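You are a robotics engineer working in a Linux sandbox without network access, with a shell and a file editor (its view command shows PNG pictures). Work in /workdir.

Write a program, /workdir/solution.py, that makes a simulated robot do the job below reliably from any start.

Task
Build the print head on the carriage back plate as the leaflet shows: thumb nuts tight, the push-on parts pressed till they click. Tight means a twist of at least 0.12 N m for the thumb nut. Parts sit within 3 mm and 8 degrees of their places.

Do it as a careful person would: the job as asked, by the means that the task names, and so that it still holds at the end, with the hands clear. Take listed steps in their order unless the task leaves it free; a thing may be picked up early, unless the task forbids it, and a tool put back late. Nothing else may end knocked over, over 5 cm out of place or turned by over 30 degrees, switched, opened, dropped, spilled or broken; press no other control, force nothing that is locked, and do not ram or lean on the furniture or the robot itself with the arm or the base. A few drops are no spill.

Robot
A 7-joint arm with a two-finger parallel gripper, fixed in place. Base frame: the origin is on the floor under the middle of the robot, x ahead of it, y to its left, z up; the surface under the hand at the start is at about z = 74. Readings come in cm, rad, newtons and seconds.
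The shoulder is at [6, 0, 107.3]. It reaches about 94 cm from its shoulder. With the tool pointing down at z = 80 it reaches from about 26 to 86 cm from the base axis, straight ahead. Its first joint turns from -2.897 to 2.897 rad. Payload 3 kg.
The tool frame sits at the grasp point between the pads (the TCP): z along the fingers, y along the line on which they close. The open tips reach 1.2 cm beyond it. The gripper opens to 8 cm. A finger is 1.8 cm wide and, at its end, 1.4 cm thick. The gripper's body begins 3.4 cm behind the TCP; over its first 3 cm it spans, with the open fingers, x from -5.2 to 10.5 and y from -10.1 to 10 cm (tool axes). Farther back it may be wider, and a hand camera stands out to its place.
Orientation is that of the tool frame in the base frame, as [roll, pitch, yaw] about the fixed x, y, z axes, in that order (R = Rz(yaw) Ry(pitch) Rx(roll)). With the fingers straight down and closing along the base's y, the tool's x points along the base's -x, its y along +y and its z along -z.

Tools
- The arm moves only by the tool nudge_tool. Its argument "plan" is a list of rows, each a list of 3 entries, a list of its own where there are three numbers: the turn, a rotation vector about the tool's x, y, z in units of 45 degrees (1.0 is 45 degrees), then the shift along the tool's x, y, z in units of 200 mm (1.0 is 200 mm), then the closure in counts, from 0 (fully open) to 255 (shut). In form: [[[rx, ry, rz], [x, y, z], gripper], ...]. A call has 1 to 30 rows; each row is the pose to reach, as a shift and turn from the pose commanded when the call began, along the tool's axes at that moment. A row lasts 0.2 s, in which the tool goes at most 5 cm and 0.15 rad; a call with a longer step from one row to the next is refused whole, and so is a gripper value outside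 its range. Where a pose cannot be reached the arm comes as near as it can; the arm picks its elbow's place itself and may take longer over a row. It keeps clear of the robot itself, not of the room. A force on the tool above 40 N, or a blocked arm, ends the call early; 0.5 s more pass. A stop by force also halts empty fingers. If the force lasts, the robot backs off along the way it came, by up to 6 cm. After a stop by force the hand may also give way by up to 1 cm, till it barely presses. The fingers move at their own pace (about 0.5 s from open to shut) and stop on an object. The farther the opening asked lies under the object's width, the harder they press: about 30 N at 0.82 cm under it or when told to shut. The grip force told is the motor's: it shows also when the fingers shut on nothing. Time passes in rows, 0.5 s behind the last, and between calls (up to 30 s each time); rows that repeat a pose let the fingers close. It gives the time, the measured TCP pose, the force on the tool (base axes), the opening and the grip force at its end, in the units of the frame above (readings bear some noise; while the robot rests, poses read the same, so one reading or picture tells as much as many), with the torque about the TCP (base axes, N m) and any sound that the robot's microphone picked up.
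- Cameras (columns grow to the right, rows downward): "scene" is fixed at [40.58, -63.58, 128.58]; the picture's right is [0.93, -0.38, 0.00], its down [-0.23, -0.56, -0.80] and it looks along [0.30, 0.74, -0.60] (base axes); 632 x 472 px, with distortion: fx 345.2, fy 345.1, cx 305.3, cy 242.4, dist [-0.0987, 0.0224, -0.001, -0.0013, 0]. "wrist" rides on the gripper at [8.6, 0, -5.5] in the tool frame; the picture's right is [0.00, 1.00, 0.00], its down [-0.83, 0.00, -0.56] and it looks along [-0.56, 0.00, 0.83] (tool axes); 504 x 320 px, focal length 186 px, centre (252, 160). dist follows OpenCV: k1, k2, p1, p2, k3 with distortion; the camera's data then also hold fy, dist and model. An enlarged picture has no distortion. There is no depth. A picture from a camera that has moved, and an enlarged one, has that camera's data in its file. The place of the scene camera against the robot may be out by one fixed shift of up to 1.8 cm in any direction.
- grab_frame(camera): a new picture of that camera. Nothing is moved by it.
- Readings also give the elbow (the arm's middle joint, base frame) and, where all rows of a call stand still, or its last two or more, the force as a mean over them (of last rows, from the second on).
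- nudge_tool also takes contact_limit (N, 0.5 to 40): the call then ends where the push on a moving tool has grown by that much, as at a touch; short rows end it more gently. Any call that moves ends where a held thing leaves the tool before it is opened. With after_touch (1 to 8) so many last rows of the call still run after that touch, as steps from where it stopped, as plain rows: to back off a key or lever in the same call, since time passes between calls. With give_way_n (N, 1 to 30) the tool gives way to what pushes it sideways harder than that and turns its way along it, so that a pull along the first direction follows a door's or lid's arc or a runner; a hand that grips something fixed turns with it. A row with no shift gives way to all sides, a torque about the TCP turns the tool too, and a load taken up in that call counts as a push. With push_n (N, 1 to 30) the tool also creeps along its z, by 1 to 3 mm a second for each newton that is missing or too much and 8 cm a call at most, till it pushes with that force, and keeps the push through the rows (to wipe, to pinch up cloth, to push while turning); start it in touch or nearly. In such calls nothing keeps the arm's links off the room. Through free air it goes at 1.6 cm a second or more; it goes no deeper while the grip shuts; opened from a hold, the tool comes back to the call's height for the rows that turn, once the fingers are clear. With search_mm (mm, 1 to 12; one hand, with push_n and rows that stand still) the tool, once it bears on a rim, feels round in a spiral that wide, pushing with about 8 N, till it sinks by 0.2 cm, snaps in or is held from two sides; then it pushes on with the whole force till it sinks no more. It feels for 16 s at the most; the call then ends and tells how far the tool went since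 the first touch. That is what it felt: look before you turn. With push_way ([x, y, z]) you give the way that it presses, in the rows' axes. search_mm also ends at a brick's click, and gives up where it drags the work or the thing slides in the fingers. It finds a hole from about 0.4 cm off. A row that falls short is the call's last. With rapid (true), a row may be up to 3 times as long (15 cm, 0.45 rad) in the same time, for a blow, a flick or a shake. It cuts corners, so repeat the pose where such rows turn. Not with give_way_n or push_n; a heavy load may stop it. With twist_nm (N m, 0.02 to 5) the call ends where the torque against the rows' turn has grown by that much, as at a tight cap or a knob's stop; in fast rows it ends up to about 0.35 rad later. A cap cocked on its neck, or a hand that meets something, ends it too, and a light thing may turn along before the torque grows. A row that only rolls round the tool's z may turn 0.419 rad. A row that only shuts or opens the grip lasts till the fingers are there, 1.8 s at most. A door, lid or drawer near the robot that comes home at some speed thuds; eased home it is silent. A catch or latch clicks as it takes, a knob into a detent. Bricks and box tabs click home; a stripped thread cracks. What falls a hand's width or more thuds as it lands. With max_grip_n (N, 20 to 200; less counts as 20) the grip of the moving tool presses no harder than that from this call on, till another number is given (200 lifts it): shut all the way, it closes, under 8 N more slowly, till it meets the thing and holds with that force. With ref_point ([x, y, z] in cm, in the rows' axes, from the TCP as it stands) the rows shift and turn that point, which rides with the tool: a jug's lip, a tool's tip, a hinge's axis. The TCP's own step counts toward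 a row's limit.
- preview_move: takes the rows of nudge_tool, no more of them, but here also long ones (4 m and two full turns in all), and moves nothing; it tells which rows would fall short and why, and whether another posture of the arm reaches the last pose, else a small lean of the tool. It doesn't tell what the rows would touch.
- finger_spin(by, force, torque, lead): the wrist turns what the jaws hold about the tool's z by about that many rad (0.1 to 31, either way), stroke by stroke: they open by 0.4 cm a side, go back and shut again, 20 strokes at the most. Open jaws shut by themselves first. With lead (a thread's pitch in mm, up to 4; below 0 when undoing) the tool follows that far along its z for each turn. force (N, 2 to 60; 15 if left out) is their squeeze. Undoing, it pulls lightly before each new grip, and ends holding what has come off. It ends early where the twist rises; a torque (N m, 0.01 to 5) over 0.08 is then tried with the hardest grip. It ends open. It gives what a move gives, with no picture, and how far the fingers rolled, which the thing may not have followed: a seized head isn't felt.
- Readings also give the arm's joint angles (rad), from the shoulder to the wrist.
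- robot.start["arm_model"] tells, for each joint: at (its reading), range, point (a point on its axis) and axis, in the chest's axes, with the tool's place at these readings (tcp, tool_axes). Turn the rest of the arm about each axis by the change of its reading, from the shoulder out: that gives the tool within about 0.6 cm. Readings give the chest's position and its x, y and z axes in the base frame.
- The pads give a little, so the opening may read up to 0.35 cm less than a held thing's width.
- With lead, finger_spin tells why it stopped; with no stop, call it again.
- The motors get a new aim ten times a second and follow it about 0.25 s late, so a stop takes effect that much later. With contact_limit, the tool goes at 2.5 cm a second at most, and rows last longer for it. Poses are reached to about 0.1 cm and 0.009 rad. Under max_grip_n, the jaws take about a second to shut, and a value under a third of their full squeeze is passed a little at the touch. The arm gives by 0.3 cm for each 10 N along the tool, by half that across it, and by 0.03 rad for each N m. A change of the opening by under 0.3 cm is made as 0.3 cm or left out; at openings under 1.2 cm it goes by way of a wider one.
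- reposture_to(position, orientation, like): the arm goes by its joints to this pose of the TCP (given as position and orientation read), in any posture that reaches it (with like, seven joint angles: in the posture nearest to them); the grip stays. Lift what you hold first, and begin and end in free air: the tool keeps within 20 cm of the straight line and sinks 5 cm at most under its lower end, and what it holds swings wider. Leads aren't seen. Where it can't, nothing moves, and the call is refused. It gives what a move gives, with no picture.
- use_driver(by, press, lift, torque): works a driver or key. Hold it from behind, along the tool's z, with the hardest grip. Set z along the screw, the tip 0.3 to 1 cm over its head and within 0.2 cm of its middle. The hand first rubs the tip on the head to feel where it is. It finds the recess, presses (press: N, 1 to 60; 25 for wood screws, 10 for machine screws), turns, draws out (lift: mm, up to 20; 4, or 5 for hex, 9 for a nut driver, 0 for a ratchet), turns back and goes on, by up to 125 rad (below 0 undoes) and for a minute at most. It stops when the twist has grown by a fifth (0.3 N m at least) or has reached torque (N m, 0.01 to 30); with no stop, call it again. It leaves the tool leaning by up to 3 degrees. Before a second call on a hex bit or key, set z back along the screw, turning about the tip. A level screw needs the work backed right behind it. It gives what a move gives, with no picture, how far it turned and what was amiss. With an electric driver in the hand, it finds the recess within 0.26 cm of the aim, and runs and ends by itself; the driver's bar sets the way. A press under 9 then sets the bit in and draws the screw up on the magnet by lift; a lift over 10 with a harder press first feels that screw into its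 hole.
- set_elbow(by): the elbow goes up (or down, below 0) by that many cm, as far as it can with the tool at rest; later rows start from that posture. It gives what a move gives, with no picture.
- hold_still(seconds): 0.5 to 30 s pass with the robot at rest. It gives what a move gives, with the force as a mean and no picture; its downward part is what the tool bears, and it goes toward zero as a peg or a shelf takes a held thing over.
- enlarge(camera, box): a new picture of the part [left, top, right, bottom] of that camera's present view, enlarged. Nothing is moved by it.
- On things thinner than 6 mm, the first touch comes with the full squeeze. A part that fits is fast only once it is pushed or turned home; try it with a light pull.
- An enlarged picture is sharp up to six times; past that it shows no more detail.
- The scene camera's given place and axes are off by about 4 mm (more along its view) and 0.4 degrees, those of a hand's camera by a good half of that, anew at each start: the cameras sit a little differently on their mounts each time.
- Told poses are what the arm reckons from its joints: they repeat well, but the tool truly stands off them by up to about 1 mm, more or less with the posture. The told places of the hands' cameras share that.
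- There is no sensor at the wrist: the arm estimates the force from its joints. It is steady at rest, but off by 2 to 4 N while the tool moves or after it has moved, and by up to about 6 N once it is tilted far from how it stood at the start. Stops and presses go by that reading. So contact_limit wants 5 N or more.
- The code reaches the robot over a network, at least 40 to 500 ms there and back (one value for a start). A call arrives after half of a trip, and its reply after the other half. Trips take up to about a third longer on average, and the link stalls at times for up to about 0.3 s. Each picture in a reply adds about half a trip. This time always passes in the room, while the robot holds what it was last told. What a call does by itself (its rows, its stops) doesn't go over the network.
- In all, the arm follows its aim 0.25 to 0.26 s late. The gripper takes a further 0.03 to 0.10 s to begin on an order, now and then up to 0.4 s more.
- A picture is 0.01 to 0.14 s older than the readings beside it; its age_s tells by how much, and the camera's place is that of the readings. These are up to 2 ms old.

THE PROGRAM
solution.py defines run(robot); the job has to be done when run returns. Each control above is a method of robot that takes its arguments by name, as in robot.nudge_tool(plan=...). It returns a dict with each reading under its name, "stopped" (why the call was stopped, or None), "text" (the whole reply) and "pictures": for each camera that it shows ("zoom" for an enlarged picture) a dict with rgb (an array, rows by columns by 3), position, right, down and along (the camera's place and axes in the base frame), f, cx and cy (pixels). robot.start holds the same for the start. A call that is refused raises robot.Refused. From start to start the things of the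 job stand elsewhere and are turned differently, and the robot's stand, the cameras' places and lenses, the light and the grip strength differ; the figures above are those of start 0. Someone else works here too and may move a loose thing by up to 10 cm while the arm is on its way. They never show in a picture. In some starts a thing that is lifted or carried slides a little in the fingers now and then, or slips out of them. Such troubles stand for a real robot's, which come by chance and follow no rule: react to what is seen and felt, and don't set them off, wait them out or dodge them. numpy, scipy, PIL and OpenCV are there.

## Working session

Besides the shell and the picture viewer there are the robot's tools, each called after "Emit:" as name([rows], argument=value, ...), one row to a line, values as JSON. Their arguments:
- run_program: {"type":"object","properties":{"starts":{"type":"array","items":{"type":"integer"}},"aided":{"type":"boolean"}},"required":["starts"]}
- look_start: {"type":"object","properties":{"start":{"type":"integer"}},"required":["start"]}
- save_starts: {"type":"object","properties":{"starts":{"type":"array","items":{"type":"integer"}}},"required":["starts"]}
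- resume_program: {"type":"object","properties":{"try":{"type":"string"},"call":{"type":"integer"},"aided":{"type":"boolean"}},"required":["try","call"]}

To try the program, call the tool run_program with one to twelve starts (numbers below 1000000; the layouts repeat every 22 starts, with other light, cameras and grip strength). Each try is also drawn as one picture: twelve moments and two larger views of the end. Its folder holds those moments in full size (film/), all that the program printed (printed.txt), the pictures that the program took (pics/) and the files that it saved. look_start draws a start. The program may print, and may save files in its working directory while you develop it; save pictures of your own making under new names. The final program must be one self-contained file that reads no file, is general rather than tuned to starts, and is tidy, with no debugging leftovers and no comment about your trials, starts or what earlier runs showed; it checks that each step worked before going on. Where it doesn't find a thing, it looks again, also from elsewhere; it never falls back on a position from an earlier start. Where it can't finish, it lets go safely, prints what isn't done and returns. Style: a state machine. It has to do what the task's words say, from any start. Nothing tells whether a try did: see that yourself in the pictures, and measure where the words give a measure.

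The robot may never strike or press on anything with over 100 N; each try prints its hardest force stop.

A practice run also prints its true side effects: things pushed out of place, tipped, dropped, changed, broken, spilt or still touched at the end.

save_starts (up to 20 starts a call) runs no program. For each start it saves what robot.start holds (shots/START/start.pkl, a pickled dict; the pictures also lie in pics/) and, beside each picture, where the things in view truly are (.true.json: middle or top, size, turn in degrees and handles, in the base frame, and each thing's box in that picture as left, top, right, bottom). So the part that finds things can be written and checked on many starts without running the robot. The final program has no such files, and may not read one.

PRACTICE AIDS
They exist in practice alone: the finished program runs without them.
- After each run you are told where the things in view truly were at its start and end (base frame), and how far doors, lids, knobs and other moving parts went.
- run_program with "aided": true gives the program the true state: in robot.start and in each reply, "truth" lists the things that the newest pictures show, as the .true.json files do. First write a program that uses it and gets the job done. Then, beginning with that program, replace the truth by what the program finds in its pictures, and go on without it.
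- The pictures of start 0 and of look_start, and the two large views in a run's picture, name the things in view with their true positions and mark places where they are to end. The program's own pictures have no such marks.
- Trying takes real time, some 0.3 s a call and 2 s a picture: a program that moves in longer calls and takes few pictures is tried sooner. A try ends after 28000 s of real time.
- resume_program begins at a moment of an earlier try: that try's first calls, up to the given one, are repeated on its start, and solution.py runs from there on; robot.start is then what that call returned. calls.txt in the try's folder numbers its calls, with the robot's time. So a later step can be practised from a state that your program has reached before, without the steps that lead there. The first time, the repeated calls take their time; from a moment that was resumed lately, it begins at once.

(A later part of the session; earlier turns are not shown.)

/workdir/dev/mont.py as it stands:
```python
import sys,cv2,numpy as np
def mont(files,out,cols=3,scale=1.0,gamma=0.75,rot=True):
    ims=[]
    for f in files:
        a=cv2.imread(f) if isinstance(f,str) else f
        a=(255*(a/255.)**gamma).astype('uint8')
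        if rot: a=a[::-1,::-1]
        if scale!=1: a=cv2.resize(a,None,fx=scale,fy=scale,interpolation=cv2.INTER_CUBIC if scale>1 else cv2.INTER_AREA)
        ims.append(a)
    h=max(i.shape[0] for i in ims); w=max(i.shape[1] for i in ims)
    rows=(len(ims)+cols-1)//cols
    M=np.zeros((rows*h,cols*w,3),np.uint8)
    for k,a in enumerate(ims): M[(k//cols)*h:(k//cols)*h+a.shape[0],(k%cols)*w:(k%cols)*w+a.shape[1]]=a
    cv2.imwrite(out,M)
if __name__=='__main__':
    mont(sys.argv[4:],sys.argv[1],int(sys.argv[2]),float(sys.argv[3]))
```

```bash
cd /workdir && cat src/c_parts.py src/f_arm.py
```

```text
# ----------------------------------------------------------------------------------------------
# The parts. Each has its origin in the middle of its underside; all axes agree in the built head.
# ----------------------------------------------------------------------------------------------

SIDES = (-1, 1)
STUDS = [(-4.6, 3.5), (4.6, 3.5), (-5.6, -2.5), (5.6, -2.5)]
STUD_TOP = 5.02
CLAMP_PINS = [(1.7 * side, 3.3) for side in SIDES]
SHROUD_PINS = [(1.75 * side, 0.5) for side in SIDES]
DUCT_PINS = [(2.7 * side, -3.3) for side in SIDES]
FAN_PINS = [(1.6 * right, 1.6 * ahead) for right in SIDES for ahead in SIDES]


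def add_holder(shape):
    shape.spacing = 0.25
    shape.box(span(8.8), span(5.2, 0.5), (0, 0.3), "grey")
    shape.box(span(7.37), span(4.78, 0.5), (0.3, 0.95), "grey", edges=False)
    shape.outline(rectangle(span(7.37), span(4.78, 0.5), 1.0))
    shape.outline(rectangle(span(6.94), span(4.33, 0.5), 1.0))
    shape.spacing = 0.1
    for x, y in STUDS:
        shape.circle(np.array([math.copysign(8.12, x), 0.5 + math.copysign(4, y), 0.44]), 0.34)
    return shape


def add_studs(shape):
    """The studs of the back plate, which has some play in its holder."""
    for x, y in STUDS:
        shape.spacing = 0.14
        shape.barrel((x, y, 0.95), (x, y, 4.82), 0.245, rims=(True, False))
        shape.spacing = 0.04
        shape.barrel((x, y, 4.82), (x, y, STUD_TOP), 0.245, end_radius=0.155, rims=(False, True), sides=False)
    shape.spacing = 0.14
    return shape


def spacer_shape():
    shape = Shape(0.08)
    shape.barrel(Z * 0.04, Z * 0.96, 0.6, "steel", rims=(False, False))
    for shoulder, face in ((0.04, 0), (0.96, 1)):
        shape.barrel(Z * shoulder, Z * face, 0.6, "steel", end_radius=0.561, rims=(False, False), sides=False)
        shape.circle(Z * face, 0.263)
    shape.circle(Z * 1.0, 0.561)
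    shape.circle(Z * 0.03, 0.595)
    return shape


def wheel_shape():
    shape = Shape(0.11)
    shape.barrel(Z * 0.215, Z * 0.775, 1.195, "black")
    for shoulder, face in ((0.215, 0), (0.775, 1)):
        shape.barrel(Z * shoulder, Z * face, 1.195, end_radius=0.968, rims=(False, True), sides=False)
        for radius in (0.264, 0.408, 0.664, 0.794):
            shape.circle(Z * face, radius)
    return shape


def nut_shape():
    shape = Shape(0.09)
    shape.barrel(Z * 0, Z * 0.31, 0.55, rims=(False, False), sides=False)
    shape.barrel(Z * 0.33, Z * 1.25, 1.0, "brass", rims=(False, False))
    shape.barrel(Z * 1.25, Z * 1.3, 1.0, "brass", end_radius=0.955, rims=(False, True), sides=False)
    shape.circle(Z * 0.31, 0.98)
    for z in (0, 1.3):
        shape.circle(Z * z, 0.275)
    return shape


def plate_shape():
    top = 1.03
    shape = Shape(0.3)
    shape.box(span(6.8), span(4.9), (0.6, top), "orange")
    shape.spacing = 0.11
    for x, y in STUDS:
        shape.circle(np.array([x, y, top]), 0.29)
        shape.barrel((x, y, 0), (x, y, 0.6), 0.5, rims=(False, False), sides=False)
    for x, y in CLAMP_PINS + SHROUD_PINS:
        shape.pin((x, y, top), 1.2, 0.235, 0.1, 0.25)
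    for side in SIDES:
        for foot, tip, taper, height in (
            ((span(0.265, 2.7 * side), span(0.265, -3.3)), (span(0.125, 2.7 * side), span(0.125, -3.3)), 0.3, 0.97),
            (((0.64 * side, 1.06 * side), span(0.25, 3.3)), ((0.78 * side, 1.06 * side), span(0.114, 3.3)), 0.2, 1.72),
        ):
            shape.box(*foot, (top, top + height - taper))
            shape.prism(rectangle(*foot, top + height - taper), rectangle(*tip, top + height))
    return shape


def hot_end_shape():
    def on_axis(y):
        return np.array([0, y, 1.1])

    shape = Shape(0.14)
    shape.box(span(1.08), (-3.5, -2.27), (0.02, 2.18), "red")
    shape.barrel(on_axis(-4.1), on_axis(-3.5), 0.3, rims=(False, False), sides=False)
    shape.barrel(on_axis(-1.67), on_axis(1.78), 1.07, rims=(False, False), sides=False)
    for fin in range(11):
        for y in span(0.07, -1.6 + 0.331 * fin):
            shape.circle(on_axis(y), 1.1, Y)
    shape.barrel(on_axis(2.05), on_axis(2.45), 0.8)
    shape.barrel(on_axis(2.45), on_axis(3.05), 0.6, rims=(False, False))
    shape.barrel(on_axis(3.05), on_axis(3.46), 0.8)
    shape.barrel(on_axis(4.15), on_axis(4.26), 0.49, sides=False)
    return shape


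def clamp_shape():
    shape = Shape(0.11)
    for side in SIDES:
        shape.box((1.155 * side, 2.24 * side), span(0.47), (0, 2.03), "teal", edges=False)
        shape.circle(X * 1.7 * side, 0.275)
    shape.box(span(2.24), span(0.47), (2.03, 2.58), "teal", edges=False)
    shape.box(span(1.155), span(0.22), (1.75, 2.03), "teal")
    shape.arch(2.24, 1.155, 0.47, 2.03, 2.58)
    return shape


def duct_shape(side, paint):
    """side tells toward which end of x the spout points."""
    shape = Shape(0.1)
    shape.box(span(0.75), span(1.1), (0, 2.2), paint)
    root = [(0.75 * side, y, z) for y, z, _ in rectangle((-1.1, 0.1), (0.4, 1.8), 0)]
    mouth = [(1.8 * side, y, z) for y, z, _ in rectangle((-0.95, -0.35), (0.8, 1.4), 0)]
    shape.prism(root, mouth, paint)
    return shape


def shroud_shape():
    shape = Shape(0.14)
    for side in SIDES:
        shape.box((1.25 * side, 2.25 * side), span(2), (0, 2.6), "blue", edges=False)
    shape.box(span(2.25), span(2), (2.6, 2.9), "blue", edges=False)
    shape.arch(2.25, 1.25, 2, 2.6, 2.9)
    shape.circle(Z * 2.9, 1.2)
    for x, y in FAN_PINS:
        shape.pin((x, y, 2.9), 1.66, 0.16, 0.07, 0.2)
    return shape


def frame_shape(height, rings, paint):
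    """The square frame of the fan or of its guard."""
    shape = Shape(0.14)
    shape.box(span(2), span(2), (0, height), paint)
    for radius in rings:
        shape.circle(Z * height, radius)
    shape.circle(Z * 0, rings[-1])
    for x, y in FAN_PINS:
        for z in (0, height):
            shape.circle(np.array([x, y, z]), 0.217)
    return shape


@dataclass
class Grip:
    axis: np.ndarray  # the fingers close along it
    width: float
    point: tuple  # where the fingertips are on the upright part
    mounts: bool = True  # whether the fingers have room on the print head with it


@dataclass(eq=False)
class Kind:
    name: str
    shape: Shape
    paint: str
    period: float  # the turn about z after which it is the same; 0 if it is round
    grips: tuple = ()
    lies: tuple = ()  # the turns about x and y, in quarters, by which it may lie other than upright

    @cached_property
    def middle(self):
        corners = self.shape.corners
        return (corners.min(axis=0) + corners.max(axis=0)) / 2

    @cached_property
    def radius(self):
        return float(np.linalg.norm(self.shape.corners - self.middle, axis=1).max())

    @cached_property
    def painted(self):
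        return np.vstack([corners for corners, _, paint in self.shape.solids if paint == self.paint])

    @cached_property
    def top(self):
        """The height of the surface on which the part is pressed."""
        return self.painted[:, 2].max()

    @cached_property
    def rests(self):
        """The ways to lie on the level of the origin, upright first."""
        turns = [pose(rotvec=np.array([*quarters, 0]) * math.pi / 2) for quarters in ((0, 0), *self.lies)]
        return [shift(z=-apply(one, self.shape.corners)[:, 2].min()) @ one for one in turns]


@dataclass(eq=False)
class Thing:
    kind: Kind
    frame: np.ndarray
    share: float = 1.0

    @property
    def middle(self):
        return apply(self.frame, self.kind.middle)

    @property
    def corners(self):
        return apply(self.frame, self.kind.shape.corners)

    @property
    def upright(self):
        return self.frame[2, 2] > 0.94


ON_RIM = ((1, 0),)
ON_SIDE = ((1, 0), (0, 1), (2, 0))
ON_ANY_SIDE = (*ON_SIDE, (-1, 0), (0, -1))
CLAMP_GRIPS = (
    Grip(X, 4.48, (0, 0, 1.6)),
    Grip(Y, 0.94, (0, 0, 1.5), mounts=False),
    *(Grip(Z, 2.58, (1.7 * side, 0, 1.29), mounts=False) for side in SIDES),
)
DUCT_GRIPS = (Grip(Y, 2.2, (0, 0, 0.8)), Grip(X, 1.5, (0, 1.15, 0.6), mounts=False))
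SHROUD_GRIPS = (Grip(X, 4.5, (0, 0, 1.4)), Grip(Y, 4.0, (0, 0, 1.8), mounts=False))
FRAME_GRIPS = (Grip(X, 4.0, (0, 0, 0.15)), Grip(Y, 4.0, (0, 0, 0.15)))
GUARD_RINGS = (0.754, 0.94, 1.255, 1.437, 1.806)

JIG_SHAPE = add_studs(add_holder(Shape()))
HOLDER = Kind("holder", add_holder(Shape()), "grey", FULL_TURN)
BACK = Kind("back plate", add_studs(Shape()), "grey", FULL_TURN)
SPACER = Kind("spacer", spacer_shape(), "steel", 0, (Grip(X, 1.2, (0, 0, 0.22)),), ON_RIM)
WHEEL = Kind("wheel", wheel_shape(), "black", 0, (Grip(X, 2.4, (0, 0, 0.15)),), ON_RIM)
PLATE = Kind("front plate", plate_shape(), "orange", FULL_TURN, (Grip(X, 3.97, (0, 0.5, 1.18)),))
NUT = Kind("thumb nut", nut_shape(), "brass", 0, (Grip(X, 2.0, (0, 0, 0.55)),), ((1, 0), (2, 0)))
HOT_END = Kind("hot end", hot_end_shape(), "red", FULL_TURN, (Grip(X, 2.2, (0, 1.3, 0.4)),))
CLAMP = Kind("clamp", clamp_shape(), "teal", math.pi, CLAMP_GRIPS, ON_SIDE)
YELLOW_DUCT = Kind("yellow duct", duct_shape(1, "yellow"), "yellow", FULL_TURN, DUCT_GRIPS, ON_ANY_SIDE)
GREEN_DUCT = Kind("green duct", duct_shape(-1, "green"), "green", FULL_TURN, DUCT_GRIPS, ON_ANY_SIDE)
SHROUD = Kind("shroud", shroud_shape(), "blue", math.pi, SHROUD_GRIPS, ON_SIDE)
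FAN = Kind("fan", frame_shape(1.0, (0.81, 1.85), "black"), "black", math.pi / 2, FRAME_GRIPS, ON_SIDE[::2])
GUARD = Kind("guard", frame_shape(0.8, GUARD_RINGS, "steel"), "steel", math.pi / 2, FRAME_GRIPS, ON_SIDE[::2])
KINDS = (PLATE, HOT_END, SHROUD, GUARD, FAN, CLAMP, GREEN_DUCT, WHEEL, NUT, YELLOW_DUCT, SPACER)


@dataclass(eq=False)
class Step:
    """One part of the leaflet, which is lowered onto pins of its base; places are in the frame of the back plate."""

    kind: Kind
    base: Kind
    seat: tuple
    pins: list
    entry: float  # how far above its seat it meets the pins
    push_opening: float  # the opening at which the fingertips fit on its top
    clicks: bool = False
    thing: Thing = None  # the part, once it is there
    tries: int = 0


def leaflet():
    deck = 4.03
    fan_pins = [(x, y + 0.5) for x, y in FAN_PINS]
    return [
        *(Step(SPACER, BACK, (*stud, 1.0), [stud], STUD_TOP - 1.0, 0.75) for stud in STUDS),
        *(Step(WHEEL, BACK, (*stud, 2.0), [stud], STUD_TOP - 2.0, 1.0) for stud in STUDS),
        Step(PLATE, BACK, (0, 0, 3.0), STUDS, STUD_TOP - 3.0, 0.0),
        *(Step(NUT, BACK, (*stud, 4.1), [stud], STUD_TOP - 4.1, None) for stud in STUDS),
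        Step(HOT_END, PLATE, (0, 0.55, deck), CLAMP_PINS, 1.3, 0.0),
        Step(CLAMP, PLATE, (0, 3.3, deck), CLAMP_PINS, 1.2, 1.3, clicks=True),
        Step(YELLOW_DUCT, PLATE, (*DUCT_PINS[0], deck), DUCT_PINS[:1], 0.97, 0.0, clicks=True),
        Step(GREEN_DUCT, PLATE, (*DUCT_PINS[1], deck), DUCT_PINS[1:], 0.97, 0.0, clicks=True),
        Step(SHROUD, PLATE, (0, 0.5, deck), SHROUD_PINS, 1.2, 2.5, clicks=True),
        Step(FAN, SHROUD, (0, 0.5, deck + 2.9), fan_pins, 1.66, 2.6, clicks=True),
        Step(GUARD, SHROUD, (0, 0.5, deck + 3.9), fan_pins, 0.66, 2.6, clicks=True),
    ]


# ----------------------------------------------------------------------------------------------
# The hand, in the tool's frame
# ----------------------------------------------------------------------------------------------


def finger_shape(opening):
    shape = Shape(0.06, margin=0.1)
    for side in SIDES:

        def out(*distances):
            return [side * (opening / 2 + distance) for distance in distances]

        shape.box(span(0.88), out(-0.1, 1.43), (-0.54, 1.0), edges=False)
        shape.prism(rectangle(span(0.9), out(0.8, 1.6), -0.54), rectangle(span(1.1), out(1.8, 2.8), -2.3), edges=False)
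        for x, z, reach in ((0.88, -0.543, (0.1, 0.75)), (0.88, 0.959, (0.25, 0.8)), (-0.88, -0.543, (0, 0.6))):
            shape.line(*[(x + 0.001 * x, y, z + 0.001 * z) for y in out(*reach)])
        for y in out(0.933, 1.426):
            shape.line((0.881, y, -0.5), (0.881, y, 0.85))
    return shape


def surface(lower, upper, step):
    """Points on the faces of a solid that lies between two rectangles."""
    counts = [max(2, math.ceil(norm(edge) / step) + 1) for edge in (lower[1] - lower[0], lower[3] - lower[0], upper[0] - lower[0])]
    weights = np.stack(np.meshgrid(*(np.linspace(0, 1, count) for count in counts)), axis=-1).reshape(-1, 3)
    first, second, up = weights[((weights == 0) | (weights == 1)).any(axis=1)].T[..., None]
    low, high = (end[0] + first * (end[1] - end[0]) + second * (end[3] - end[0]) for end in (lower, upper))
    return low + up * (high - low)


@cache
def hand_points(opening):
    """Points on the hand, and the room that each is to keep below it."""
    pieces = [
        (rectangle(span(2.6), span(10.1), -3.4), rectangle(span(3.2), span(10.1), -6), 0.6, 0.4),
        (rectangle((-5.2, -3), span(3.5), -4.5), rectangle((-5.2, -3), span(3.5), -6), 0.8, 0.4),
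        (rectangle((6.8, 9.6), span(1.6), -3.4), rectangle((6.8, 10.6), span(1.6), -5), 0.6, 0.3),
        (rectangle((3, 7), span(0.6), -5.5), rectangle((3, 7), span(0.6), -6), 0.8, 0.4),
        (rectangle(span(5.2), span(10.1), -10), rectangle(span(5.2), span(5.2), -25), 2.5, 1.0),
    ]
    for side in SIDES:
        tip, knee, root = (side * (opening / 2 + np.array(ends)) for ends in ((0, 1.43), (0.8, 1.6), (1.8, 2.8)))
        pieces.append((rectangle(span(0.9), tip, 1.2), rectangle(span(0.9), tip, -0.55), 0.35, 0))
        pieces.append((rectangle(span(0.9), knee, -0.55), rectangle(span(1.1), root, -2.3), 0.45, 0.2))
    clouds = [surface(lower, upper, step) for lower, upper, step, _ in pieces]
    return np.vstack(clouds), np.concatenate([np.full(len(cloud), piece[3]) for cloud, piece in zip(clouds, pieces)])


# ----------------------------------------------------------------------------------------------
# The arm and its hand camera
# ----------------------------------------------------------------------------------------------

SHOULDER = np.array([6.0, 0.0, 107.3])
DOWN = turn(Y, math.pi)
FULL_OPENING = 8.0
ROLL_MIDDLE = 0.785
FIRM_GRIP = 100  # N; more than the fingers have, but they close slowly under any limit


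def tool_pose(position, heading, lean=0.0):
    """Fingers down, the camera looking along the heading; a lean above zero lowers the camera's side."""
    return pose(position, Z * heading) @ turn(Y, -lean) @ DOWN


def polar(position):
    x, y = position[:2] - SHOULDER[:2]
    return np.array([math.hypot(x, y), math.atan2(y, x), position[2]])


def from_polar(radius, azimuth, z):
    return np.array([SHOULDER[0] + radius * math.cos(azimuth), radius * math.sin(azimuth), z])


def wrist_roll(tool):
    """How far the last joint stands from the middle of its range."""
    return wrap(math.atan2(-tool[0, 1], tool[1, 1]) - polar(tool[:3, 3])[1] - ROLL_MIDDLE)


def in_reach(tool):
    """Whether the arm gets there with some travel left in its joints."""
    radius, azimuth, _ = polar(tool[:3, 3])
    wrist = tool[:3, 3] - 20.7 * tool[:3, 2] - SHOULDER
    along = wrist @ tool[:3, 2]
    stretch = math.hypot(along, norm(wrist - along * tool[:3, 2]) - 8.8)
    outward = math.atan2(tool[:2, 2] @ (math.cos(azimuth), math.sin(azimuth)), -tool[2, 2])
    return 22 < stretch < 70.3 and abs(wrist_roll(tool)) < 2.55 and outward < max(0.05, 0.0127 * radius - 0.36)


def path(start, end, step=4.4, turn_step=0.13):
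    """Poses that lead round the shoulder from start to end and keep the last joint within its range."""
    first, last = polar(start[:3, 3]), polar(end[:3, 3])
    swing = wrist_roll(end) + last[1] - wrist_roll(start) - first[1]
    rest = rotvec_of(turn(Z, -swing) @ end @ inverse(start))
    length = norm((last - first) * (1, max(first[0], last[0]), 1))
    count = max(1, math.ceil(length / step), math.ceil((abs(swing) + norm(rest)) / turn_step))
    poses = []
    for done in np.arange(1, count + 1) / count:
        poses.append(turn(Z, done * swing) @ pose(rotvec=done * rest) @ start)
        poses[-1][:3, 3] = from_polar(*(first + done * (last - first)))
    return poses


class Arm:
    """Moves to poses of the base frame. The robot takes steps from its commanded pose, which aim keeps track of."""

    def __init__(self, robot):
        self.robot = robot
        self.asked_opening = FULL_OPENING
        self._read(robot.start)
        self.aim = self.tool

    def _read(self, reply):
        self.reply = reply
        self.tool = pose(reply["position"], Rotation.from_euler("xyz", reply["orientation"]).as_rotvec())
        self.opening = reply["gripper_width"]
        self.stopped = bool(reply["stopped"])
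        self.clicked = "click" in reply["text"]

    def follow(self, poses, openings=None, **options):
        """Runs one row for each pose; tells whether it got through all of them."""
        openings = openings or [self.asked_opening] * len(poses)
        steps = [inverse(self.aim) @ frame for frame in poses]
        rows = [
            [(rotvec_of(step) / (math.pi / 4)).tolist(), (step[:3, 3] / 20).tolist(), closure_for(opening)]
            for step, opening in zip(steps, openings)
        ]
        self._read(self.robot.nudge_tool(plan=rows, **options))
        self.asked_opening = openings[-1]
        self.aim = self.tool if self.stopped else poses[-1]
        return not self.stopped

    def move(self, target, opening=None):
        """Goes through free air; tells whether it arrived."""
        poses = path(self.aim, target)
        for first in range(0, len(poses), 22):
            some = poses[first : first + 22]
            self.follow(some, None if opening is None else [opening] * len(some))
            error = twist_between(some[-1], self.tool)
            if self.stopped or norm(error[:3]) > 0.6 or norm(error[3:]) > 0.05:
                self.aim = self.tool
                return False
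        self.aim = nudged(self.aim, 0.3 * error)
        return True

    def rise(self, height, opening=None):
        return self.move(shift(z=height) @ self.aim, opening)

    def descend(self, drops, limit, aside=(0, 0)):
        """Goes straight down, a row for each of the drops, till it touches; tells whether it did."""
        start = shift(*aside) @ self.aim
        if not self.follow([shift(z=-drop) @ start for drop in drops], contact_limit=limit):
            self.aim = shift(z=self.tool[2, 3] - start[2, 3]) @ start
        return self.stopped

    def press(self, force, rows=5):
        """Pushes along the fingers with a force."""
        start = self.aim
        self.follow([start] * rows, push_n=force)
        self.aim = shift(z=self.tool[2, 3] - start[2, 3]) @ start

    def grip(self, opening, force=FIRM_GRIP):
        for _ in range(3):
            if self.follow([self.aim], [opening], max_grip_n=force):
                break


def closure_for(opening):
    return int(np.clip(round(255 * (1 - opening / FULL_OPENING)), 0, 255))


class Eye:
    def __init__(self, robot, arm):
        self.robot = robot
        self.arm = arm
        self.whole = robot.start["pictures"]["wrist"]
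        self.told_mount = inverse(arm.tool) @ camera_pose(self.whole)
        self.mount = self.told_mount

    def _picture(self, data):
        fingers = (finger_shape(self.arm.opening), inverse(self.mount))
        return Picture(data, self.arm.tool, self.mount, [fingers])

    def wide(self):
        return self._picture(self.robot.grab_frame(camera="wrist")["pictures"]["wrist"])

    def enlarged(self, centre, zoom):
        size = np.array(self.whole["rgb"].shape[1::-1])
        half = size / 2 / np.clip(zoom, 1.01, 6)
        centre = np.clip(centre, half + 0.01, size - half - 0.01)
        box = np.concatenate([centre - half, centre + half]).tolist()
        return self._picture(self.robot.enlarge(camera="wrist", box=box)["pictures"]["zoom"])

    def on(self, points, margin=0.4):
        """A picture that just holds the points, with a margin in cm."""
        whole = Picture(self.whole, self.arm.tool, self.mount)
        pixels = whole.project(points) + 0.5
        border = margin * whole.focal / norm(np.mean(points, axis=0) - whole.camera[:3, 3])
        low, high = pixels.min(axis=0) - border, pixels.max(axis=0) + border
        return self.enlarged((low + high) / 2, (whole.size / (high - low)).min())

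    def calibrate(self):
        """Finds where the camera truly sits from how it sees the fingers; tells whether that worked."""
        fingers = finger_shape(FULL_OPENING)
        tips = [apply(self.arm.tool, fingers.points[fingers.points[:, 1] * side > 0]) for side in SIDES]
        sights = [(self.on(points, 0.8), fingers) for points in tips]
        for picture, _ in sights:
            picture.blockers = []

        def frames_of(state):
            return [inverse(nudged(self.told_mount, state))] * len(sights)

        offsets = lattice(0.08, (0.96, 0.96, 0.96))
        turned = -offsets @ self.told_mount[:3, :3]
        scores = sum(picture.match(fingers, inverse(self.told_mount), turned, 0.05) for picture, _ in sights)
        fit = fit_edges(sights, frames_of, [0.3] * 3 + [0.003] * 3, (*offsets[scores.argmax()], 0, 0, 0), (7, 5, 3, 2, 2))
        self.mount = nudged(self.told_mount, fit.state)
        return fit.share > 0.68

    def refine(self, pictures, shape, frame):
        """Fits a thing and the camera's place on the hand together to pictures from several sides."""

        def frames_of(state):
            return [inverse(picture.tool @ nudged(self.mount, state[6:])) @ nudged(frame, state[:6]) for picture in pictures]

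        spreads = (1, 1, 0.3, 0.002, 0.002, 0.2, 0.01, 0.01, 0.01, 0.002, 0.002, 0.002)
        fit = fit_edges([(picture, shape) for picture in pictures], frames_of, spreads, reaches=(10, 8, 6, 4, 3, 2, 2))
        fit.frame = nudged(frame, fit.state[:6])
        if fit.share > 0.6:
            self.mount = nudged(self.mount, fit.state[6:])
        return fit
```

```bash
cd /workdir && grep -v "scan\|close look" runs/017_start0/log.txt | cut -c1-190 | tail -62
```

```text
356 held 0.79 [-.14 -.01 .03 -.001 -.003 -.004] [.02 .01 .00] #85
356 base front plate 0.92 [73.00] [-.02 .01 -.01 .000 .000 -.001] #86
358 over [.06 .06 .04 .002 -.004 -.001]
362 lower -0.03 of 1.30 [-.01 .02 -.03 .002 -.001 -.001] [-1.60 -.90 5.80]  
364 base front plate 0.78 [530.00] [-.07 .01 .01 .000 .000 .000] #87
364 CHECK hot end 0.86 [756.00] [.05 .04 -.07 .004 -.007 .002] #88
-- call 274 real 614
364 approach clamp [75.31 26.87 74.47] shift 0.57 0.14 0 0.20
371 gripped 2.53 30.30 [.04 .04 -.02 .002 -.000 -.001]
376 held 0.83 [-.00 -.03 .00 .001 -.004 -.004] [.01 .01 .00] #90
379 set down [54.45 34.53 75.44] True 1.78 -0.02 [-2.10 -1.40 1.50] [.00 1.00 .01]
-- call 287 real 630
380 approach clamp [55.06 32.87 74.47] right 0.37 -0.87 0 0.60
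389 gripped 4.45 30.00 [-.04 -.02 -.01 -.001 .001 -.003]
393 held 0.82 [-.03 -.01 .05 -.001 -.005 .001] [.01 .01 .01] #92
395 set down [54.45 34.53 75.72] False 1.77 -0.03 [-2.00 -.60 5.50] [-.00 .34 .94]
-- call 298 real 645
397 approach clamp [55.01 34.93 75.29] seat 0.62 0.00 0 1.40
-- call 302 real 649
400 approach clamp [55.57 35.35 74.47] shift 2.19 0.00 0 1.40
408 gripped 2.53 30.40 [.04 -.01 -.03 .001 .002 -.001]
410 held 0.84 [.04 -.03 .02 .002 -.009 -.004] [.01 .01 .00] #96
412 set down [54.45 34.53 75.32] True 1.79 -0.03 [-.70 -.20 1.10] [.01 1.00 -.00]
-- call 313 real 663
414 approach clamp [55.08 32.91 74.47] right 0.37 -0.87 0 0.60
423 gripped 4.45 30.10 [-.01 .03 -.06 -.002 .003 .001]
428 held 0.81 [-.05 -.00 .04 .002 -.001 -.000] [.01 .01 .01] #98
430 set down [54.45 34.53 75.71] True 1.78 -0.01 [-.60 -.60 1.50] [-.00 .31 .95]
-- call 325 real 680
432 approach clamp [55.00 34.94 75.29] seat 0.62 0.00 0 1.40
-- call 329 real 684
435 approach clamp [55.64 35.34 74.47] shift 2.19 0.00 0 1.40
443 gripped 2.53 30.20 [.05 -.05 -.02 -.002 -.002 -.000]
445 held 0.86 [-.02 -.00 .02 .001 -.009 .009] [.01 .01 .00] #102
448 set down [54.45 34.53 75.34] False 1.78 -0.01 [-.20 -1.20 1.10] [.01 1.00 .00]
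-- call 340 real 698
450 approach clamp [55.07 33.04 74.47] right 0.35 -0.87 0 0.60
458 gripped 4.45 30.10 [.04 -.00 -.05 -.003 .000 .003]
462 held 0.81 [-.02 -.01 .01 .003 .000 -.004] [.01 .01 .01] #104
464 set down [54.45 34.53 75.75] True 1.80 -0.04 [-.60 -1.40 1.40] [.00 .30 .95]
-- call 351 real 713
466 approach clamp [54.97 34.92 75.29] seat 0.62 0.00 0 1.40
-- call 355 real 718
469 approach clamp [55.59 35.36 74.47] shift 2.19 0.00 0 1.40
477 gripped 2.53 30.30 [-.01 .02 -.04 -.002 -.001 -.006]
479 held 0.83 [-.03 -.03 .01 .001 -.007 .000] [.01 .01 .00] #108
482 set down [54.45 34.53 75.31] False 1.77 -0.03 [-.40 -.60 3.70] [.01 1.00 .00]
-- call 366 real 731
484 approach clamp [55.08 32.91 74.47] right 0.36 -0.87 0 0.60
493 gripped 4.45 29.80 [-.02 -.01 -.04 .002 .001 .000]
496 held 0.76 [-.05 -.00 .05 -.001 -.003 -.000] [.01 .01 .01] #110
499 set down [54.45 34.53 75.73] False 1.78 -0.01 [-1.50 -2.90 4.90] [-.00 .34 .94]
-- call 377 real 749
501 approach clamp [55.02 34.94 75.29] seat 0.61 0.00 0 1.40
-- call 381 real 754
504 approach clamp [55.84 35.53 75.29] seat 0.72 0.00 0 0.60
-- call 385 real 758
508 approach clamp [55.44 35.20 74.47] shift 2.18 0.00 0 1.40
516 gripped 2.53 30.10 [.03 .01 .02 .000 -.000 .003]
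517 held 0.81 [-.03 -.02 .01 .002 -.008 .002] [.01 .01 .00] #116
520 set down [54.45 34.53 75.38] False 1.78 -0.07 [-2.30 -1.10 3.20] [.01 1.00 .00]
-- call 396 real 770
```

```bash
cd /workdir && cat src/g_plan.py
```

```text
# ----------------------------------------------------------------------------------------------
# What stands on the bench, and where the hand has room
# ----------------------------------------------------------------------------------------------

CELL = 0.2
CELLS = 640
TALLEST_PART = 4.6
MARGINS = (0.0, 0.2, 0.4, 0.6, 1.0, 1.4)


class Bench:
    """The things on the bench, and a map of heights in which all that is neither wood nor a part is furniture."""

    def __init__(self, frame):
        self.holder, self.back = Thing(HOLDER, frame), Thing(BACK, frame)
        self.mounted = [self.back]
        self.loose = []
        self.corner = frame[:2, 3] - CELL * CELLS / 2
        self.grid = np.dstack([self.corner + CELL * np.dstack(np.mgrid[:CELLS, :CELLS][::-1]), np.full((CELLS, CELLS), TABLE)])
        self.slant = np.full((CELLS, CELLS), np.inf)
        self.free = np.zeros((CELLS, CELLS), bool)
        self.furniture = np.zeros((CELLS, CELLS), np.float32)

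    @property
    def things(self):
        return [self.holder, *self.mounted, *self.loose]

    def seat_of(self, step):
        return self.back.frame @ shift(*step.seat)

    def follow(self, thing, frame):
        """Shifts and turns the print head in its holder so that one of its parts lies under the frame."""
        x, y, _, _, _, angle = twist_between(thing.frame, frame)
        change = nudged(thing.frame, np.array([x, y, 0, 0, 0, angle])) @ inverse(thing.frame)
        for part in self.mounted:
            part.frame = change @ part.frame

    def add(self, thing):
        """Lists a loose part in place of any that were thought to be where it is."""
        self.loose = [other for other in self.loose if norm(other.middle - thing.middle) > 0.6 * thing.kind.radius] + [thing]

    def cells(self, points):
        columns, rows = np.moveaxis(np.clip((points[..., :2] - self.corner) / CELL + 0.5, 0, CELLS - 1).astype(int), -1, 0)
        return rows, columns

    def record(self, picture):
        """Takes note of where the bench is free; of all pictures, the one from most nearly above counts."""
        explained = bare_wood(tints_of(picture))
        for thing in self.things:
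            explained |= grown(silhouette(picture, thing), 8)
        pixels = picture.project(self.grid)
        slant = np.linalg.norm(self.grid[..., :2] - picture.camera[:2, 3], axis=2)
        better = picture.inside(pixels) & (slant < self.slant + 0.5)
        self.slant[better] = slant[better]
        self.free[better] = sample(explained.astype(np.float32), pixels)[better] > 0.9
        for thing in self.things:
            self.free |= self._draw(np.zeros((CELLS, CELLS), np.float32), thing) > 0
        self._raise_furniture()

    def _raise_furniture(self):
        """Furniture is taken to rise from its foot like a leaning leaflet, and large pieces to start with a wall."""
        seen = np.isfinite(self.slant)
        labels, _ = ndimage.label(ndimage.binary_opening(self.free & seen, disc(2)))
        floor = np.isin(labels, np.nonzero(np.bincount(labels.ravel())[1:] * CELL**2 > 300)[0] + 1)
        blocked = ndimage.binary_opening(~floor & seen, disc(1)).astype(np.uint8)
        large = np.zeros_like(blocked)
        for contour in cv2.findContours(blocked, cv2.RETR_EXTERNAL, cv2.CHAIN_APPROX_SIMPLE)[0]:
            hull = cv2.convexHull(contour)
            if cv2.contourArea(contour) * CELL**2 > 25:
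                cv2.fillPoly(large, [hull if cv2.contourArea(hull) * CELL**2 < 400 else contour], 1)
        large = large[tuple(ndimage.distance_transform_edt(~seen, return_distances=False, return_indices=True))] | large
        depth = ndimage.distance_transform_edt(blocked | large) * CELL
        self.furniture = np.maximum((depth > 0) * (1.0 + 1.7 * depth), large * 4.4).clip(max=27).astype(np.float32)

    def _draw(self, heights, thing):
        for corners, _, _ in thing.kind.shape.solids:
            corners = apply(thing.frame, corners)
            hull = cv2.convexHull(np.round((corners[:, :2] - self.corner) / CELL * 16).astype(np.int32))
            left, top, width, height = cv2.boundingRect(np.clip(hull // 16, 0, CELLS - 1))
            window = heights[top : top + height + 1, left : left + width + 1]
            solid = np.zeros(window.shape, np.float32)
            cv2.fillConvexPoly(solid, hull - 16 * np.int32([left, top]), corners[:, 2].max() - TABLE, shift=4)
            np.maximum(window, solid, out=window)
        return heights

    def heights(self, without=(), added=()):
        heights = self.furniture.copy()
        for thing in (*self.things, *added):
            if thing not in without:
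                self._draw(heights, thing)
        return heights


class Room:
    """The room that the bench leaves, if some things are taken away and others are added."""

    def __init__(self, bench, without=(), added=()):
        self.bench = bench
        heights = bench.heights(without, added)
        self.layers = [TABLE + cv2.dilate(heights, disc(margin / CELL)) for margin in MARGINS]

    def around(self, points, below=0.0):
        """The widest margin that the points keep sideways; below zero, how deep they would strike something."""
        cells = self.bench.cells(points)
        depths = [(layer[cells] + below - points[:, 2]).max() for layer in self.layers]
        return max((margin for margin, depth in zip(MARGINS, depths) if depth <= 0), default=-depths[0])

    def for_hand(self, tool, opening):
        points, below = hand_points(round(opening, 1))
        return self.around(apply(tool, points), below)

    def sight(self, tool, point):
        """Whether the camera has a free view of the point."""
        return self.around(np.linspace(point, apply(tool, (8.6, 0, -5.5)), 30)[3:]) >= 0.2

    def travel_height(self, start, end, opening, load=None):
        """The height of the tool at which it and the points that it carries pass over everything on the way."""
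        points, below = hand_points(round(opening, 1))
        if load is not None:
            points, below = np.vstack([points, load]), np.concatenate([below, np.zeros(len(load))])
        least = TALLEST_PART if norm(end[:2, 3] - start[:2, 3]) > 3 else 0
        needs = []
        for tool in [start, *path(start, end, 1.2, 0.1)]:
            placed = apply(tool, points)
            ground = np.maximum(self.layers[4][self.bench.cells(placed)], TABLE + least)
            needs.append(tool[2, 3] + (ground + below - placed[:, 2]).max())
        return max(needs) + 0.8


# ----------------------------------------------------------------------------------------------
# Choosing how to take a part and where to bring it
# ----------------------------------------------------------------------------------------------

SPARE_OPENING = 0.9
HOVER = 4.0
LEANS = np.radians((0, 8, -8, 16, -16, 22, -22, 28, -28, -36))
SKEWS = np.radians((-50, -40, -30, -20, -10, 10, 20, 30, 40, 50))
RIGHTING_LEAN = math.radians(-50)
HEADINGS = np.arange(24) * FULL_TURN / 24


@dataclass
class Grasp:
    grip: Grip
    heading: float
    lean: float
    skew: float  # the angle by which the closing fingers turn the part
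    tool: np.ndarray
    room: float = 0.0
    merit: float = 0.0

    @property
    def opening(self):
        return self.grip.width / math.cos(self.skew) + 2.8 * abs(math.tan(self.skew)) + SPARE_OPENING


def grasp_of(thing, grip, heading, lean, skew):
    tips = apply(thing.frame, grip.point)
    if not thing.upright:
        low, high = thing.corners[:, 2].min(), thing.corners[:, 2].max()
        tips = np.append((tips if grip.axis[2] else thing.middle)[:2], max(low + 0.15, high - 1.7))
    rise = 1.2 * math.cos(lean) + 0.9 * abs(math.sin(lean))
    return Grasp(grip, heading, lean, skew, tool_pose(tips + Z * rise, heading, lean))


def grasps(thing, room, leans, skews=(0,)):
    """All ways within reach to take the thing, the best first."""
    found = []
    for grip in thing.kind.grips:
        axis = thing.frame[:3, :3] @ grip.axis if thing.kind.period else np.cross(thing.frame[:3, 2], Z)
        if thing.upright and not thing.kind.period:
            headings = HEADINGS
        else:
            headings = [math.atan2(axis[1], axis[0]) + side * math.pi / 2 for side in SIDES] if abs(axis[2]) < 0.3 else []
        for heading, lean, skew in product(headings, leans, skews):
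            grasp = grasp_of(thing, grip, heading + skew, lean, skew)
            if grasp.opening <= FULL_OPENING and in_reach(grasp.tool) and in_reach(shift(z=HOVER) @ grasp.tool):
                grasp.room = room.for_hand(grasp.tool, grasp.opening)
                effort = 0.6 * abs(lean) + abs(skew) + 0.06 * abs(wrist_roll(grasp.tool))
                grasp.merit = min(grasp.room, 1.0) + 0.3 * room.sight(grasp.tool, thing.middle) - effort
                found.append(grasp)
    return sorted(found, key=lambda grasp: -grasp.merit)


def best_seating(kind, seat, hold, width, room):
    """(merit, turn of the part on its seat) for a part that has the pose hold in the tool's frame."""
    options = []
    for angle in np.arange(0, FULL_TURN - 0.01, kind.period or FULL_TURN / 24):
        tool = seat @ turn(Z, angle) @ inverse(hold)
        if in_reach(tool):
            margin = room.for_hand(tool, width + 0.5)
            view = room.sight(tool, seat[:3, 3] + Z)
            options.append((min(margin, 0.6) + 0.3 * view - 0.1 * abs(wrist_roll(tool)), angle))
    return max(options, default=None)


@dataclass
class Plan:
    thing: Thing
    grasp: Grasp
    to_seat: bool  # if not, the part is set down where it can be taken better
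    turn_up: bool = False

    def __post_init__(self):
        self.hold = inverse(nudged(self.grasp.tool, np.append(np.zeros(5), -self.grasp.skew))) @ self.thing.frame


def mounting_plan(thing, seat, room):
    """A plan that takes an upright part straight to its seat."""
    for grasp in grasps(thing, room, LEANS[:1]) if thing.upright else ():
        plan = Plan(thing, grasp, to_seat=True)
        if grasp.grip.mounts and grasp.room >= 0.2 and best_seating(thing.kind, seat, plan.hold, grasp.grip.width, room):
            return plan
    return None


def righting_plan(thing, room):
    """A plan that takes a fallen part from its top end with a steep lean, so that the hand can turn it up."""
    for grasp in grasps(thing, room, [RIGHTING_LEAN]):
        ahead = np.array([math.cos(grasp.heading), math.sin(grasp.heading), 0])
        if grasp.room >= 0.2 and (thing.frame[:3, 2] @ ahead > 0.7 or thing.frame[2, 2] < -0.7):
            return Plan(thing, grasp, to_seat=False, turn_up=True)
    return None


def shifting_plan(thing, room, least_room=0.2):
    """A plan that takes the part in whichever way there is."""
    for skews in ((0,), SKEWS):
        for grasp in grasps(thing, room, LEANS, skews):
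            if grasp.room >= least_room:
                return Plan(thing, grasp, to_seat=False)
    return None


def useful_plan(thing, seat, room):
    return mounting_plan(thing, seat, room) if thing.upright else righting_plan(thing, room)


def clearing_plan(thing, bench):
    """A plan that takes away a loose neighbour which keeps the hand from the part."""
    others = sorted((other for other in bench.loose if other is not thing), key=lambda other: norm(other.middle - thing.middle))
    near = [other for other in others[:6] if norm(other.middle - thing.middle) < 17]
    if shifting_plan(thing, Room(bench, [thing, *near])):
        for group in (group for count in (1, 2, 3) for group in combinations(near, count)):
            if shifting_plan(thing, Room(bench, [thing, *group])):
                plan = best_of(shifting_plan(other, Room(bench, [other])) for other in group)
                if plan:
                    return plan
    return None


def best_of(plans):
    return max(filter(None, plans), key=lambda plan: plan.grasp.merit + plan.to_seat + plan.thing.share, default=None)


def plan_for(things, seat, bench):
    """The most direct plan that brings one of the parts nearer to the seat; with no seat, out into the open."""
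    rooms = [(thing, Room(bench, [thing])) for thing in things]
    return (
        (seat is not None and best_of(useful_plan(thing, seat, room) for thing, room in rooms))
        or best_of(shifting_plan(thing, room) for thing, room in rooms)
        or best_of(clearing_plan(thing, bench) for thing in things)
        or best_of(shifting_plan(thing, room, -0.3) for thing, room in rooms)
    )


def hemmed_in(bench, steps):
    """The loose parts that the hand would no longer get at when their turn comes."""
    found = []
    for thing in bench.loose:
        last = max(index for index, step in enumerate(steps) if step.kind is thing.kind)
        built = [Thing(step.kind, bench.seat_of(step)) for step in steps[:last]]
        if not shifting_plan(thing, Room(bench, bench.loose, built), 0.4):
            found.append(thing)
    return found


def free_spots(bench, near):
    """Spots in easy reach with much room round them, the best first."""
    room = ndimage.distance_transform_edt((bench.heights() == 0) & np.isfinite(bench.slant))[::10, ::10].ravel() * CELL
    spots = bench.grid[::10, ::10].reshape(-1, 3)
    radii = np.linalg.norm(spots[:, :2] - SHOULDER[:2], axis=1)
    distances = sum(np.linalg.norm(spots - place, axis=1) for place in (near, bench.holder.middle))
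    merits = np.minimum(room, 9) - 0.3 * np.maximum(np.abs(radii - 52) - 8, 0) - 0.04 * distances
    return spots[np.argsort(-merits)[:12]]


def setting_down(plan, hold, seat, bench):
    """The tool's pose at which the held part rests on a free spot, from where it can be taken further."""
    kind, room = plan.thing.kind, Room(bench)
    leans = plan.grasp.lean + np.radians(np.arange(90, 40, -2)) if plan.turn_up else [plan.grasp.lean]
    fallback = None
    for spot in free_spots(bench, plan.thing.middle):
        for heading in polar(spot)[1] + np.radians(sorted(range(-105, 196, 15), key=abs)):
            for lean in leans:
                tool = tool_pose(spot, heading, lean)
                tool[2, 3] += TABLE - apply(tool @ hold, kind.shape.corners)[:, 2].min()
                if room.for_hand(shift(z=0.1) @ tool, plan.grasp.opening) >= 0.6:
                    break
            else:
                continue
            if in_reach(tool) and room.around(apply(shift(z=0.3) @ tool @ hold, kind.shape.points)) >= 1.0:
                thing = Thing(kind, settled(kind, tool @ hold))
                if useful_plan(thing, seat, room):
                    return tool
                fallback = tool if fallback is None else fallback
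    return fallback


def settled(kind, frame):
    """The pose in which the part comes to rest on the bench if it is let go."""
    axes = [side * axis for axis in np.eye(3) for side in SIDES]
    up = frame[:3, :3] @ max(axes, key=lambda axis: frame[2, :3] @ axis)
    result = nudged(frame, np.concatenate([np.zeros(3), unit(np.cross(up, Z)) * math.acos(min(up[2], 1))]))
    return shift(z=TABLE - apply(result, kind.shape.corners)[:, 2].min()) @ result
```

```bash
cd /workdir && grep -v "scan" runs/017_start3/log.txt | cut -c1-190 | tail -28; echo; grep -v "scan" runs/017_start9/log.txt | cut -c1-190 | tail -40
```

```text
346 set down [23.74 56.82 75.86] False 1.83 0.05 [-1.80 -.90 5.80] [.00 .44 .90]
-- call 259 real 591
349 approach clamp [23.75 57.22 75.29] seat 1.54 0.00 0 1.40
350 close look 0.44 [-.04 .09 .06 -.002 .001 -.001] #85
-- call 263 real 594
351 approach clamp [23.72 58.02 74.47] shift 1.52 0.00 0 1.40
353 close look 0.12 [.06 -.79 -.00 .000 .000 .072] #87
-- call 267 real 598
355 approach clamp [20.84 53.58 74.47] right -4.61 -0.87 0 1.40
359 close look 0.91 [-.32 .02 .07 -.000 -.000 .000] #89
363 gripped 4.43 30.10 [-.01 -.02 .03 -.000 -.002 -.003]
369 held 0.87 [.03 .01 -.05 .001 .007 .002] [.01 .01 .01] #90
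371 set down [21.74 52.82 75.64] True 1.84 0.00 [-1.90 .20 .80] [.00 .25 .97]
-- call 279 real 620
373 approach clamp [22.49 53.22 75.29] seat 0.50 0.00 0 1.40
374 close look 0.90 [.20 -.30 .02 -.001 -.002 -.017] #91
378 gripped 4.45 29.50 [.07 .03 .04 -.003 .003 .005]
382 held 0.81 [-.07 .02 -.04 -.002 -.021 .003] [.02 .01 .01] #92
382 base front plate 0.90 [232.00] [-.00 .03 .01 -.000 .000 -.001] #93
384 over [-.04 -.03 .01 .005 -.004 -.004]
388 lower 0.29 of 1.20 [.06 .05 .29 .004 -.004 -.004] [-.80 .10 2.70]  row 15: touch
389 press 14 0.28 [.07 .06 .28 .008 -.007 -.004] [-1.40 -1.10 14.50]  
391 press 20 0.28 [.10 .10 .28 .008 -.007 -.004] [-2.30 -2.40 19.70]  
392 press 26 0.28 [.18 .14 .28 .008 -.007 -.004] [-4.20 -3.40 27.10]  
395 base front plate 0.88 [42.00] [.10 .14 -.01 -.000 .000 -.001] #94
395 CHECK clamp 0.89 [244.00] [.01 .00 .17 .002 -.003 -.006] #95
401 push touch [-.01 .10 .22 .000 .000 .004]  row 15: touch
402 push 20 [.03 .14 .18 .003 -.004 .006] [-3.80 -2.60 19.10]  

-- call 245 real 579
383 approach thumb nut [40.81 75.30 74.65] shift 3.40 -0.49 0 1.00
387 back off {'out of reach, approached as far as the arm can': 'row 10 (row 10: the arm is stretched; short by 0.7 cm and 0.105 rad)'} 
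-- call 249 real 586
391 approach thumb nut [40.81 75.30 74.65] shift 3.40 -0.49 0 1.00
395 back off {'out of reach, approached as far as the arm can': 'row 10 (row 10: the arm is stretched; short by 0.7 cm and 0.105 rad)'} 
-- call 253 real 591
399 approach thumb nut [40.81 75.30 74.65] shift 3.40 -0.49 0 1.00
402 back off {'out of reach, approached as far as the arm can': 'row 10 (row 10: the arm is stretched; short by 0.7 cm and 0.105 rad)'} 
-- call 257 real 599
407 approach thumb nut [40.81 75.30 74.65] shift 3.40 -0.49 0 1.00
410 back off {'out of reach, approached as far as the arm can': 'row 10 (row 10: the arm is stretched; short by 0.7 cm and 0.105 rad)'} 
-- call 261 real 607
415 approach thumb nut [40.81 75.30 74.65] shift 3.40 -0.49 0 1.00
418 back off {'out of reach, approached as far as the arm can': 'row 10 (row 10: the arm is stretched; short by 0.7 cm and 0.105 rad)'} 
-- call 265 real 613
422 approach thumb nut [40.81 75.30 74.65] shift 3.40 -0.49 0 1.00
426 back off {'out of reach, approached as far as the arm can': 'row 10 (row 10: the arm is stretched; short by 0.6 cm and 0.087 rad)'} 
-- call 269 real 618
430 approach thumb nut [40.81 75.30 74.65] shift 3.40 -0.49 0 1.00
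434 back off {'out of reach, approached as far as the arm can': 'row 10 (row 10: the arm is stretched; short by 0.7 cm and 0.105 rad)'} 
-- call 273 real 625
437 approach thumb nut [40.81 75.30 74.65] shift 3.40 -0.49 0 1.00
441 back off {'out of reach, approached as far as the arm can': 'row 10 (row 10: the arm is stretched; short by 0.6 cm and 0.087 rad)'} 
-- call 277 real 631
446 approach thumb nut [40.81 75.30 74.65] shift 3.40 -0.49 0 1.00
449 back off {'out of reach, approached as far as the arm can': 'row 10 (row 10: the arm is stretched; short by 0.7 cm and 0.105 rad)'} 
-- call 281 real 639
454 approach thumb nut [40.81 75.30 74.65] shift 3.40 -0.49 0 1.00
458 back off {'out of reach, approached as far as the arm can': 'row 10 (row 10: the arm is stretched; short by 0.7 cm and 0.105 rad)'} 
-- call 285 real 645
462 approach thumb nut [40.81 75.30 74.65] shift 3.40 -0.49 0 1.00
466 back off {'out of reach, approached as far as the arm can': 'row 10 (row 10: the arm is stretched; short by 0.7 cm and 0.105 rad)'} 
-- call 289 real 654
470 approach thumb nut [40.81 75.30 74.65] shift 3.40 -0.49 0 1.00
474 back off {'out of reach, approached as far as the arm can': 'row 10 (row 10: the arm is stretched; short by 0.7 cm and 0.105 rad)'} 
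-- call 293 real 660
477 approach thumb nut [40.81 75.30 74.65] shift 3.40 -0.49 0 1.00
481 back off {'out of reach, approached as far as the arm can': 'row 10 (row 10: the arm is stretched; short by 0.6 cm and 0.087 rad)'} 
-- call 297 real 668
```

```bash
cd /workdir && for s in 0 1 3 4 6 9; do echo == $s; grep -c "^[0-9]* lower" runs/017_start$s/log.txt; grep "survey\|nudge\|LOST\|back off\|push\|!" runs/017_start$s/log.txt | cut -c1-160 | head -12; done
```

```text
== 0
14
37 survey 20 missing [] early []
== 1
15
59 survey 20 missing [] early []
161 push touch [.04 .03 .01 .003 -.001 -.002]  
163 push 14 [.05 .03 .00 .002 -.002 -.002] [-3.90 .00 13.60]  
261 nudge 2.58 [.00 -.01 2.58 .004 .001 .000] [-.40 -.80 .40]  
511 back off  
== 3
15
39 survey 20 missing [] early []
401 push touch [-.01 .10 .22 .000 .000 .004]  row 15: touch
402 push 20 [.03 .14 .18 .003 -.004 .006] [-3.80 -2.60 19.10]  
== 4
15
43 survey 20 missing [] early []
124 nudge 3.96 [.16 .06 3.96 -.001 -.006 -.007] [.00 .50 11.50]  
178 push touch [-.03 -.06 1.80 .005 .003 -.002]  row 9: touch
180 push 14 [-.02 -.04 .25 .004 .001 -.002] [.20 -1.50 3.70]  
579 back off  
== 6
16
43 survey 20 missing [] early []
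78 push touch [-.01 .02 .05 -.001 .003 .001]  
80 push 14 [.04 .13 .03 .002 .002 .001] [-1.90 -4.10 13.00]  
106 push touch [.01 .04 .03 .006 -.003 -.003]  
108 push 14 [.05 .09 .02 .009 -.006 -.002] [-1.10 -2.60 13.60]  
130 push touch [.03 .05 .02 .002 -.000 -.001]  
132 push 14 [.03 .06 .01 .003 -.001 -.001] [-.70 -3.80 14.10]  
140 push touch [-.03 .03 .02 .002 .001 -.001]  
141 push 14 [-.01 .06 .01 .004 -.001 -.001] [-2.20 -2.30 14.10]  
175 nudge 3.35 [.02 -.08 3.35 .001 -.002 -.005] [1.50 -2.40 7.70]  
212 nudge 2.14 [.01 -.06 2.14 .001 -.001 .003] [1.10 -.90 -.90]  
== 9
12
57 survey 20 missing [] early []
212 push touch [.07 .05 1.78 -.000 .002 -.001]  row 10: touch
214 push 14 [.07 .05 1.77 .002 -.001 .000] [-.20 -2.20 13.20]  
379 back off {'out of reach, approached as far as the arm can': 'row 16 (row 16: the arm is stretched; short by 0.5 cm and 0.052 rad)'} 
387 back off {'out of reach, approached as far as the arm can': 'row 10 (row 10: the arm is stretched; short by 0.7 cm and 0.105 rad)'} 
395 back off {'out of reach, approached as far as the arm can': 'row 10 (row 10: the arm is stretched; short by 0.7 cm and 0.105 rad)'} 
402 back off {'out of reach, approached as far as the arm can': 'row 10 (row 10: the arm is stretched; short by 0.7 cm and 0.105 rad)'} 
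410 back off {'out of reach, approached as far as the arm can': 'row 10 (row 10: the arm is stretched; short by 0.7 cm and 0.105 rad)'} 
418 back off {'out of reach, approached as far as the arm can': 'row 10 (row 10: the arm is stretched; short by 0.7 cm and 0.105 rad)'} 
426 back off {'out of reach, approached as far as the arm can': 'row 10 (row 10: the arm is stretched; short by 0.6 cm and 0.087 rad)'} 
434 back off {'out of reach, approached as far as the arm can': 'row 10 (row 10: the arm is stretched; short by 0.7 cm and 0.105 rad)'} 
441 back off {'out of reach, approached as far as the arm can': 'row 10 (row 10: the arm is stretched; short by 0.6 cm and 0.087 rad)'} 
```

```bash
cd /workdir && ls runs/017_start3 | grep -v "^n0\|^state" ; ls runs/017_start3/film; tail -42 runs/017_start3/replies.txt | grep -v "joint\|chest\|elbow" | cut -c1-200; python3 dev/mont.py /tmp/m.png 2 1.4 runs/017_start3/n092.jpg runs/017_start3/n095.jpg
```

```text
calls.txt
film
film.png
log.txt
map.png
pics
printed.txt
replies.txt
solution.py
00_0s.png
01_29s.png
02_51s.png
03_78s.png
04_102s.png
05_124s.png
06_156s.png
07_187s.png
08_234s.png
09_292s.png
10_343s.png
11_402s.png
#296 nudge_tool {'plan': 1}
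time_s: 397.0
position: [44.23, 53.35, 83.61]
orientation: [3.141, 0.002, -2.349]
ft_force: [-0.6, 1.0, 0.3]
wrist_torque: [-0.2, 0.17, -0.03]
gripper_width: 1.26
grasp_force: 0.1
#297 nudge_tool {'plan': 15, 'contact_limit': 8}
time_s: 400.7
position: [44.23, 53.34, 82.1]
orientation: [3.141, 0.0, -2.349]
ft_force: [-1.2, 1.2, 2.0]
wrist_torque: [-0.02, 0.12, 0.07]
gripper_width: 1.26
grasp_force: 0.1
stopped in row 15: the force on the tool changed by as much as was asked; the commanded pose now lies on the row's line, as far along as the tool got
#298 nudge_tool {'plan': 5, 'push_n': 20}
time_s: 402.2
position: [44.27, 53.38, 82.06]
orientation: [-3.141, 0.005, -2.347]
ft_force: [-3.8, -2.6, 19.1]
mean force: [-3.74, -2.2, 16.35]
wrist_torque: [-0.18, 0.12, 0.14]
gripper_width: 1.26
grasp_force: 0.1
```

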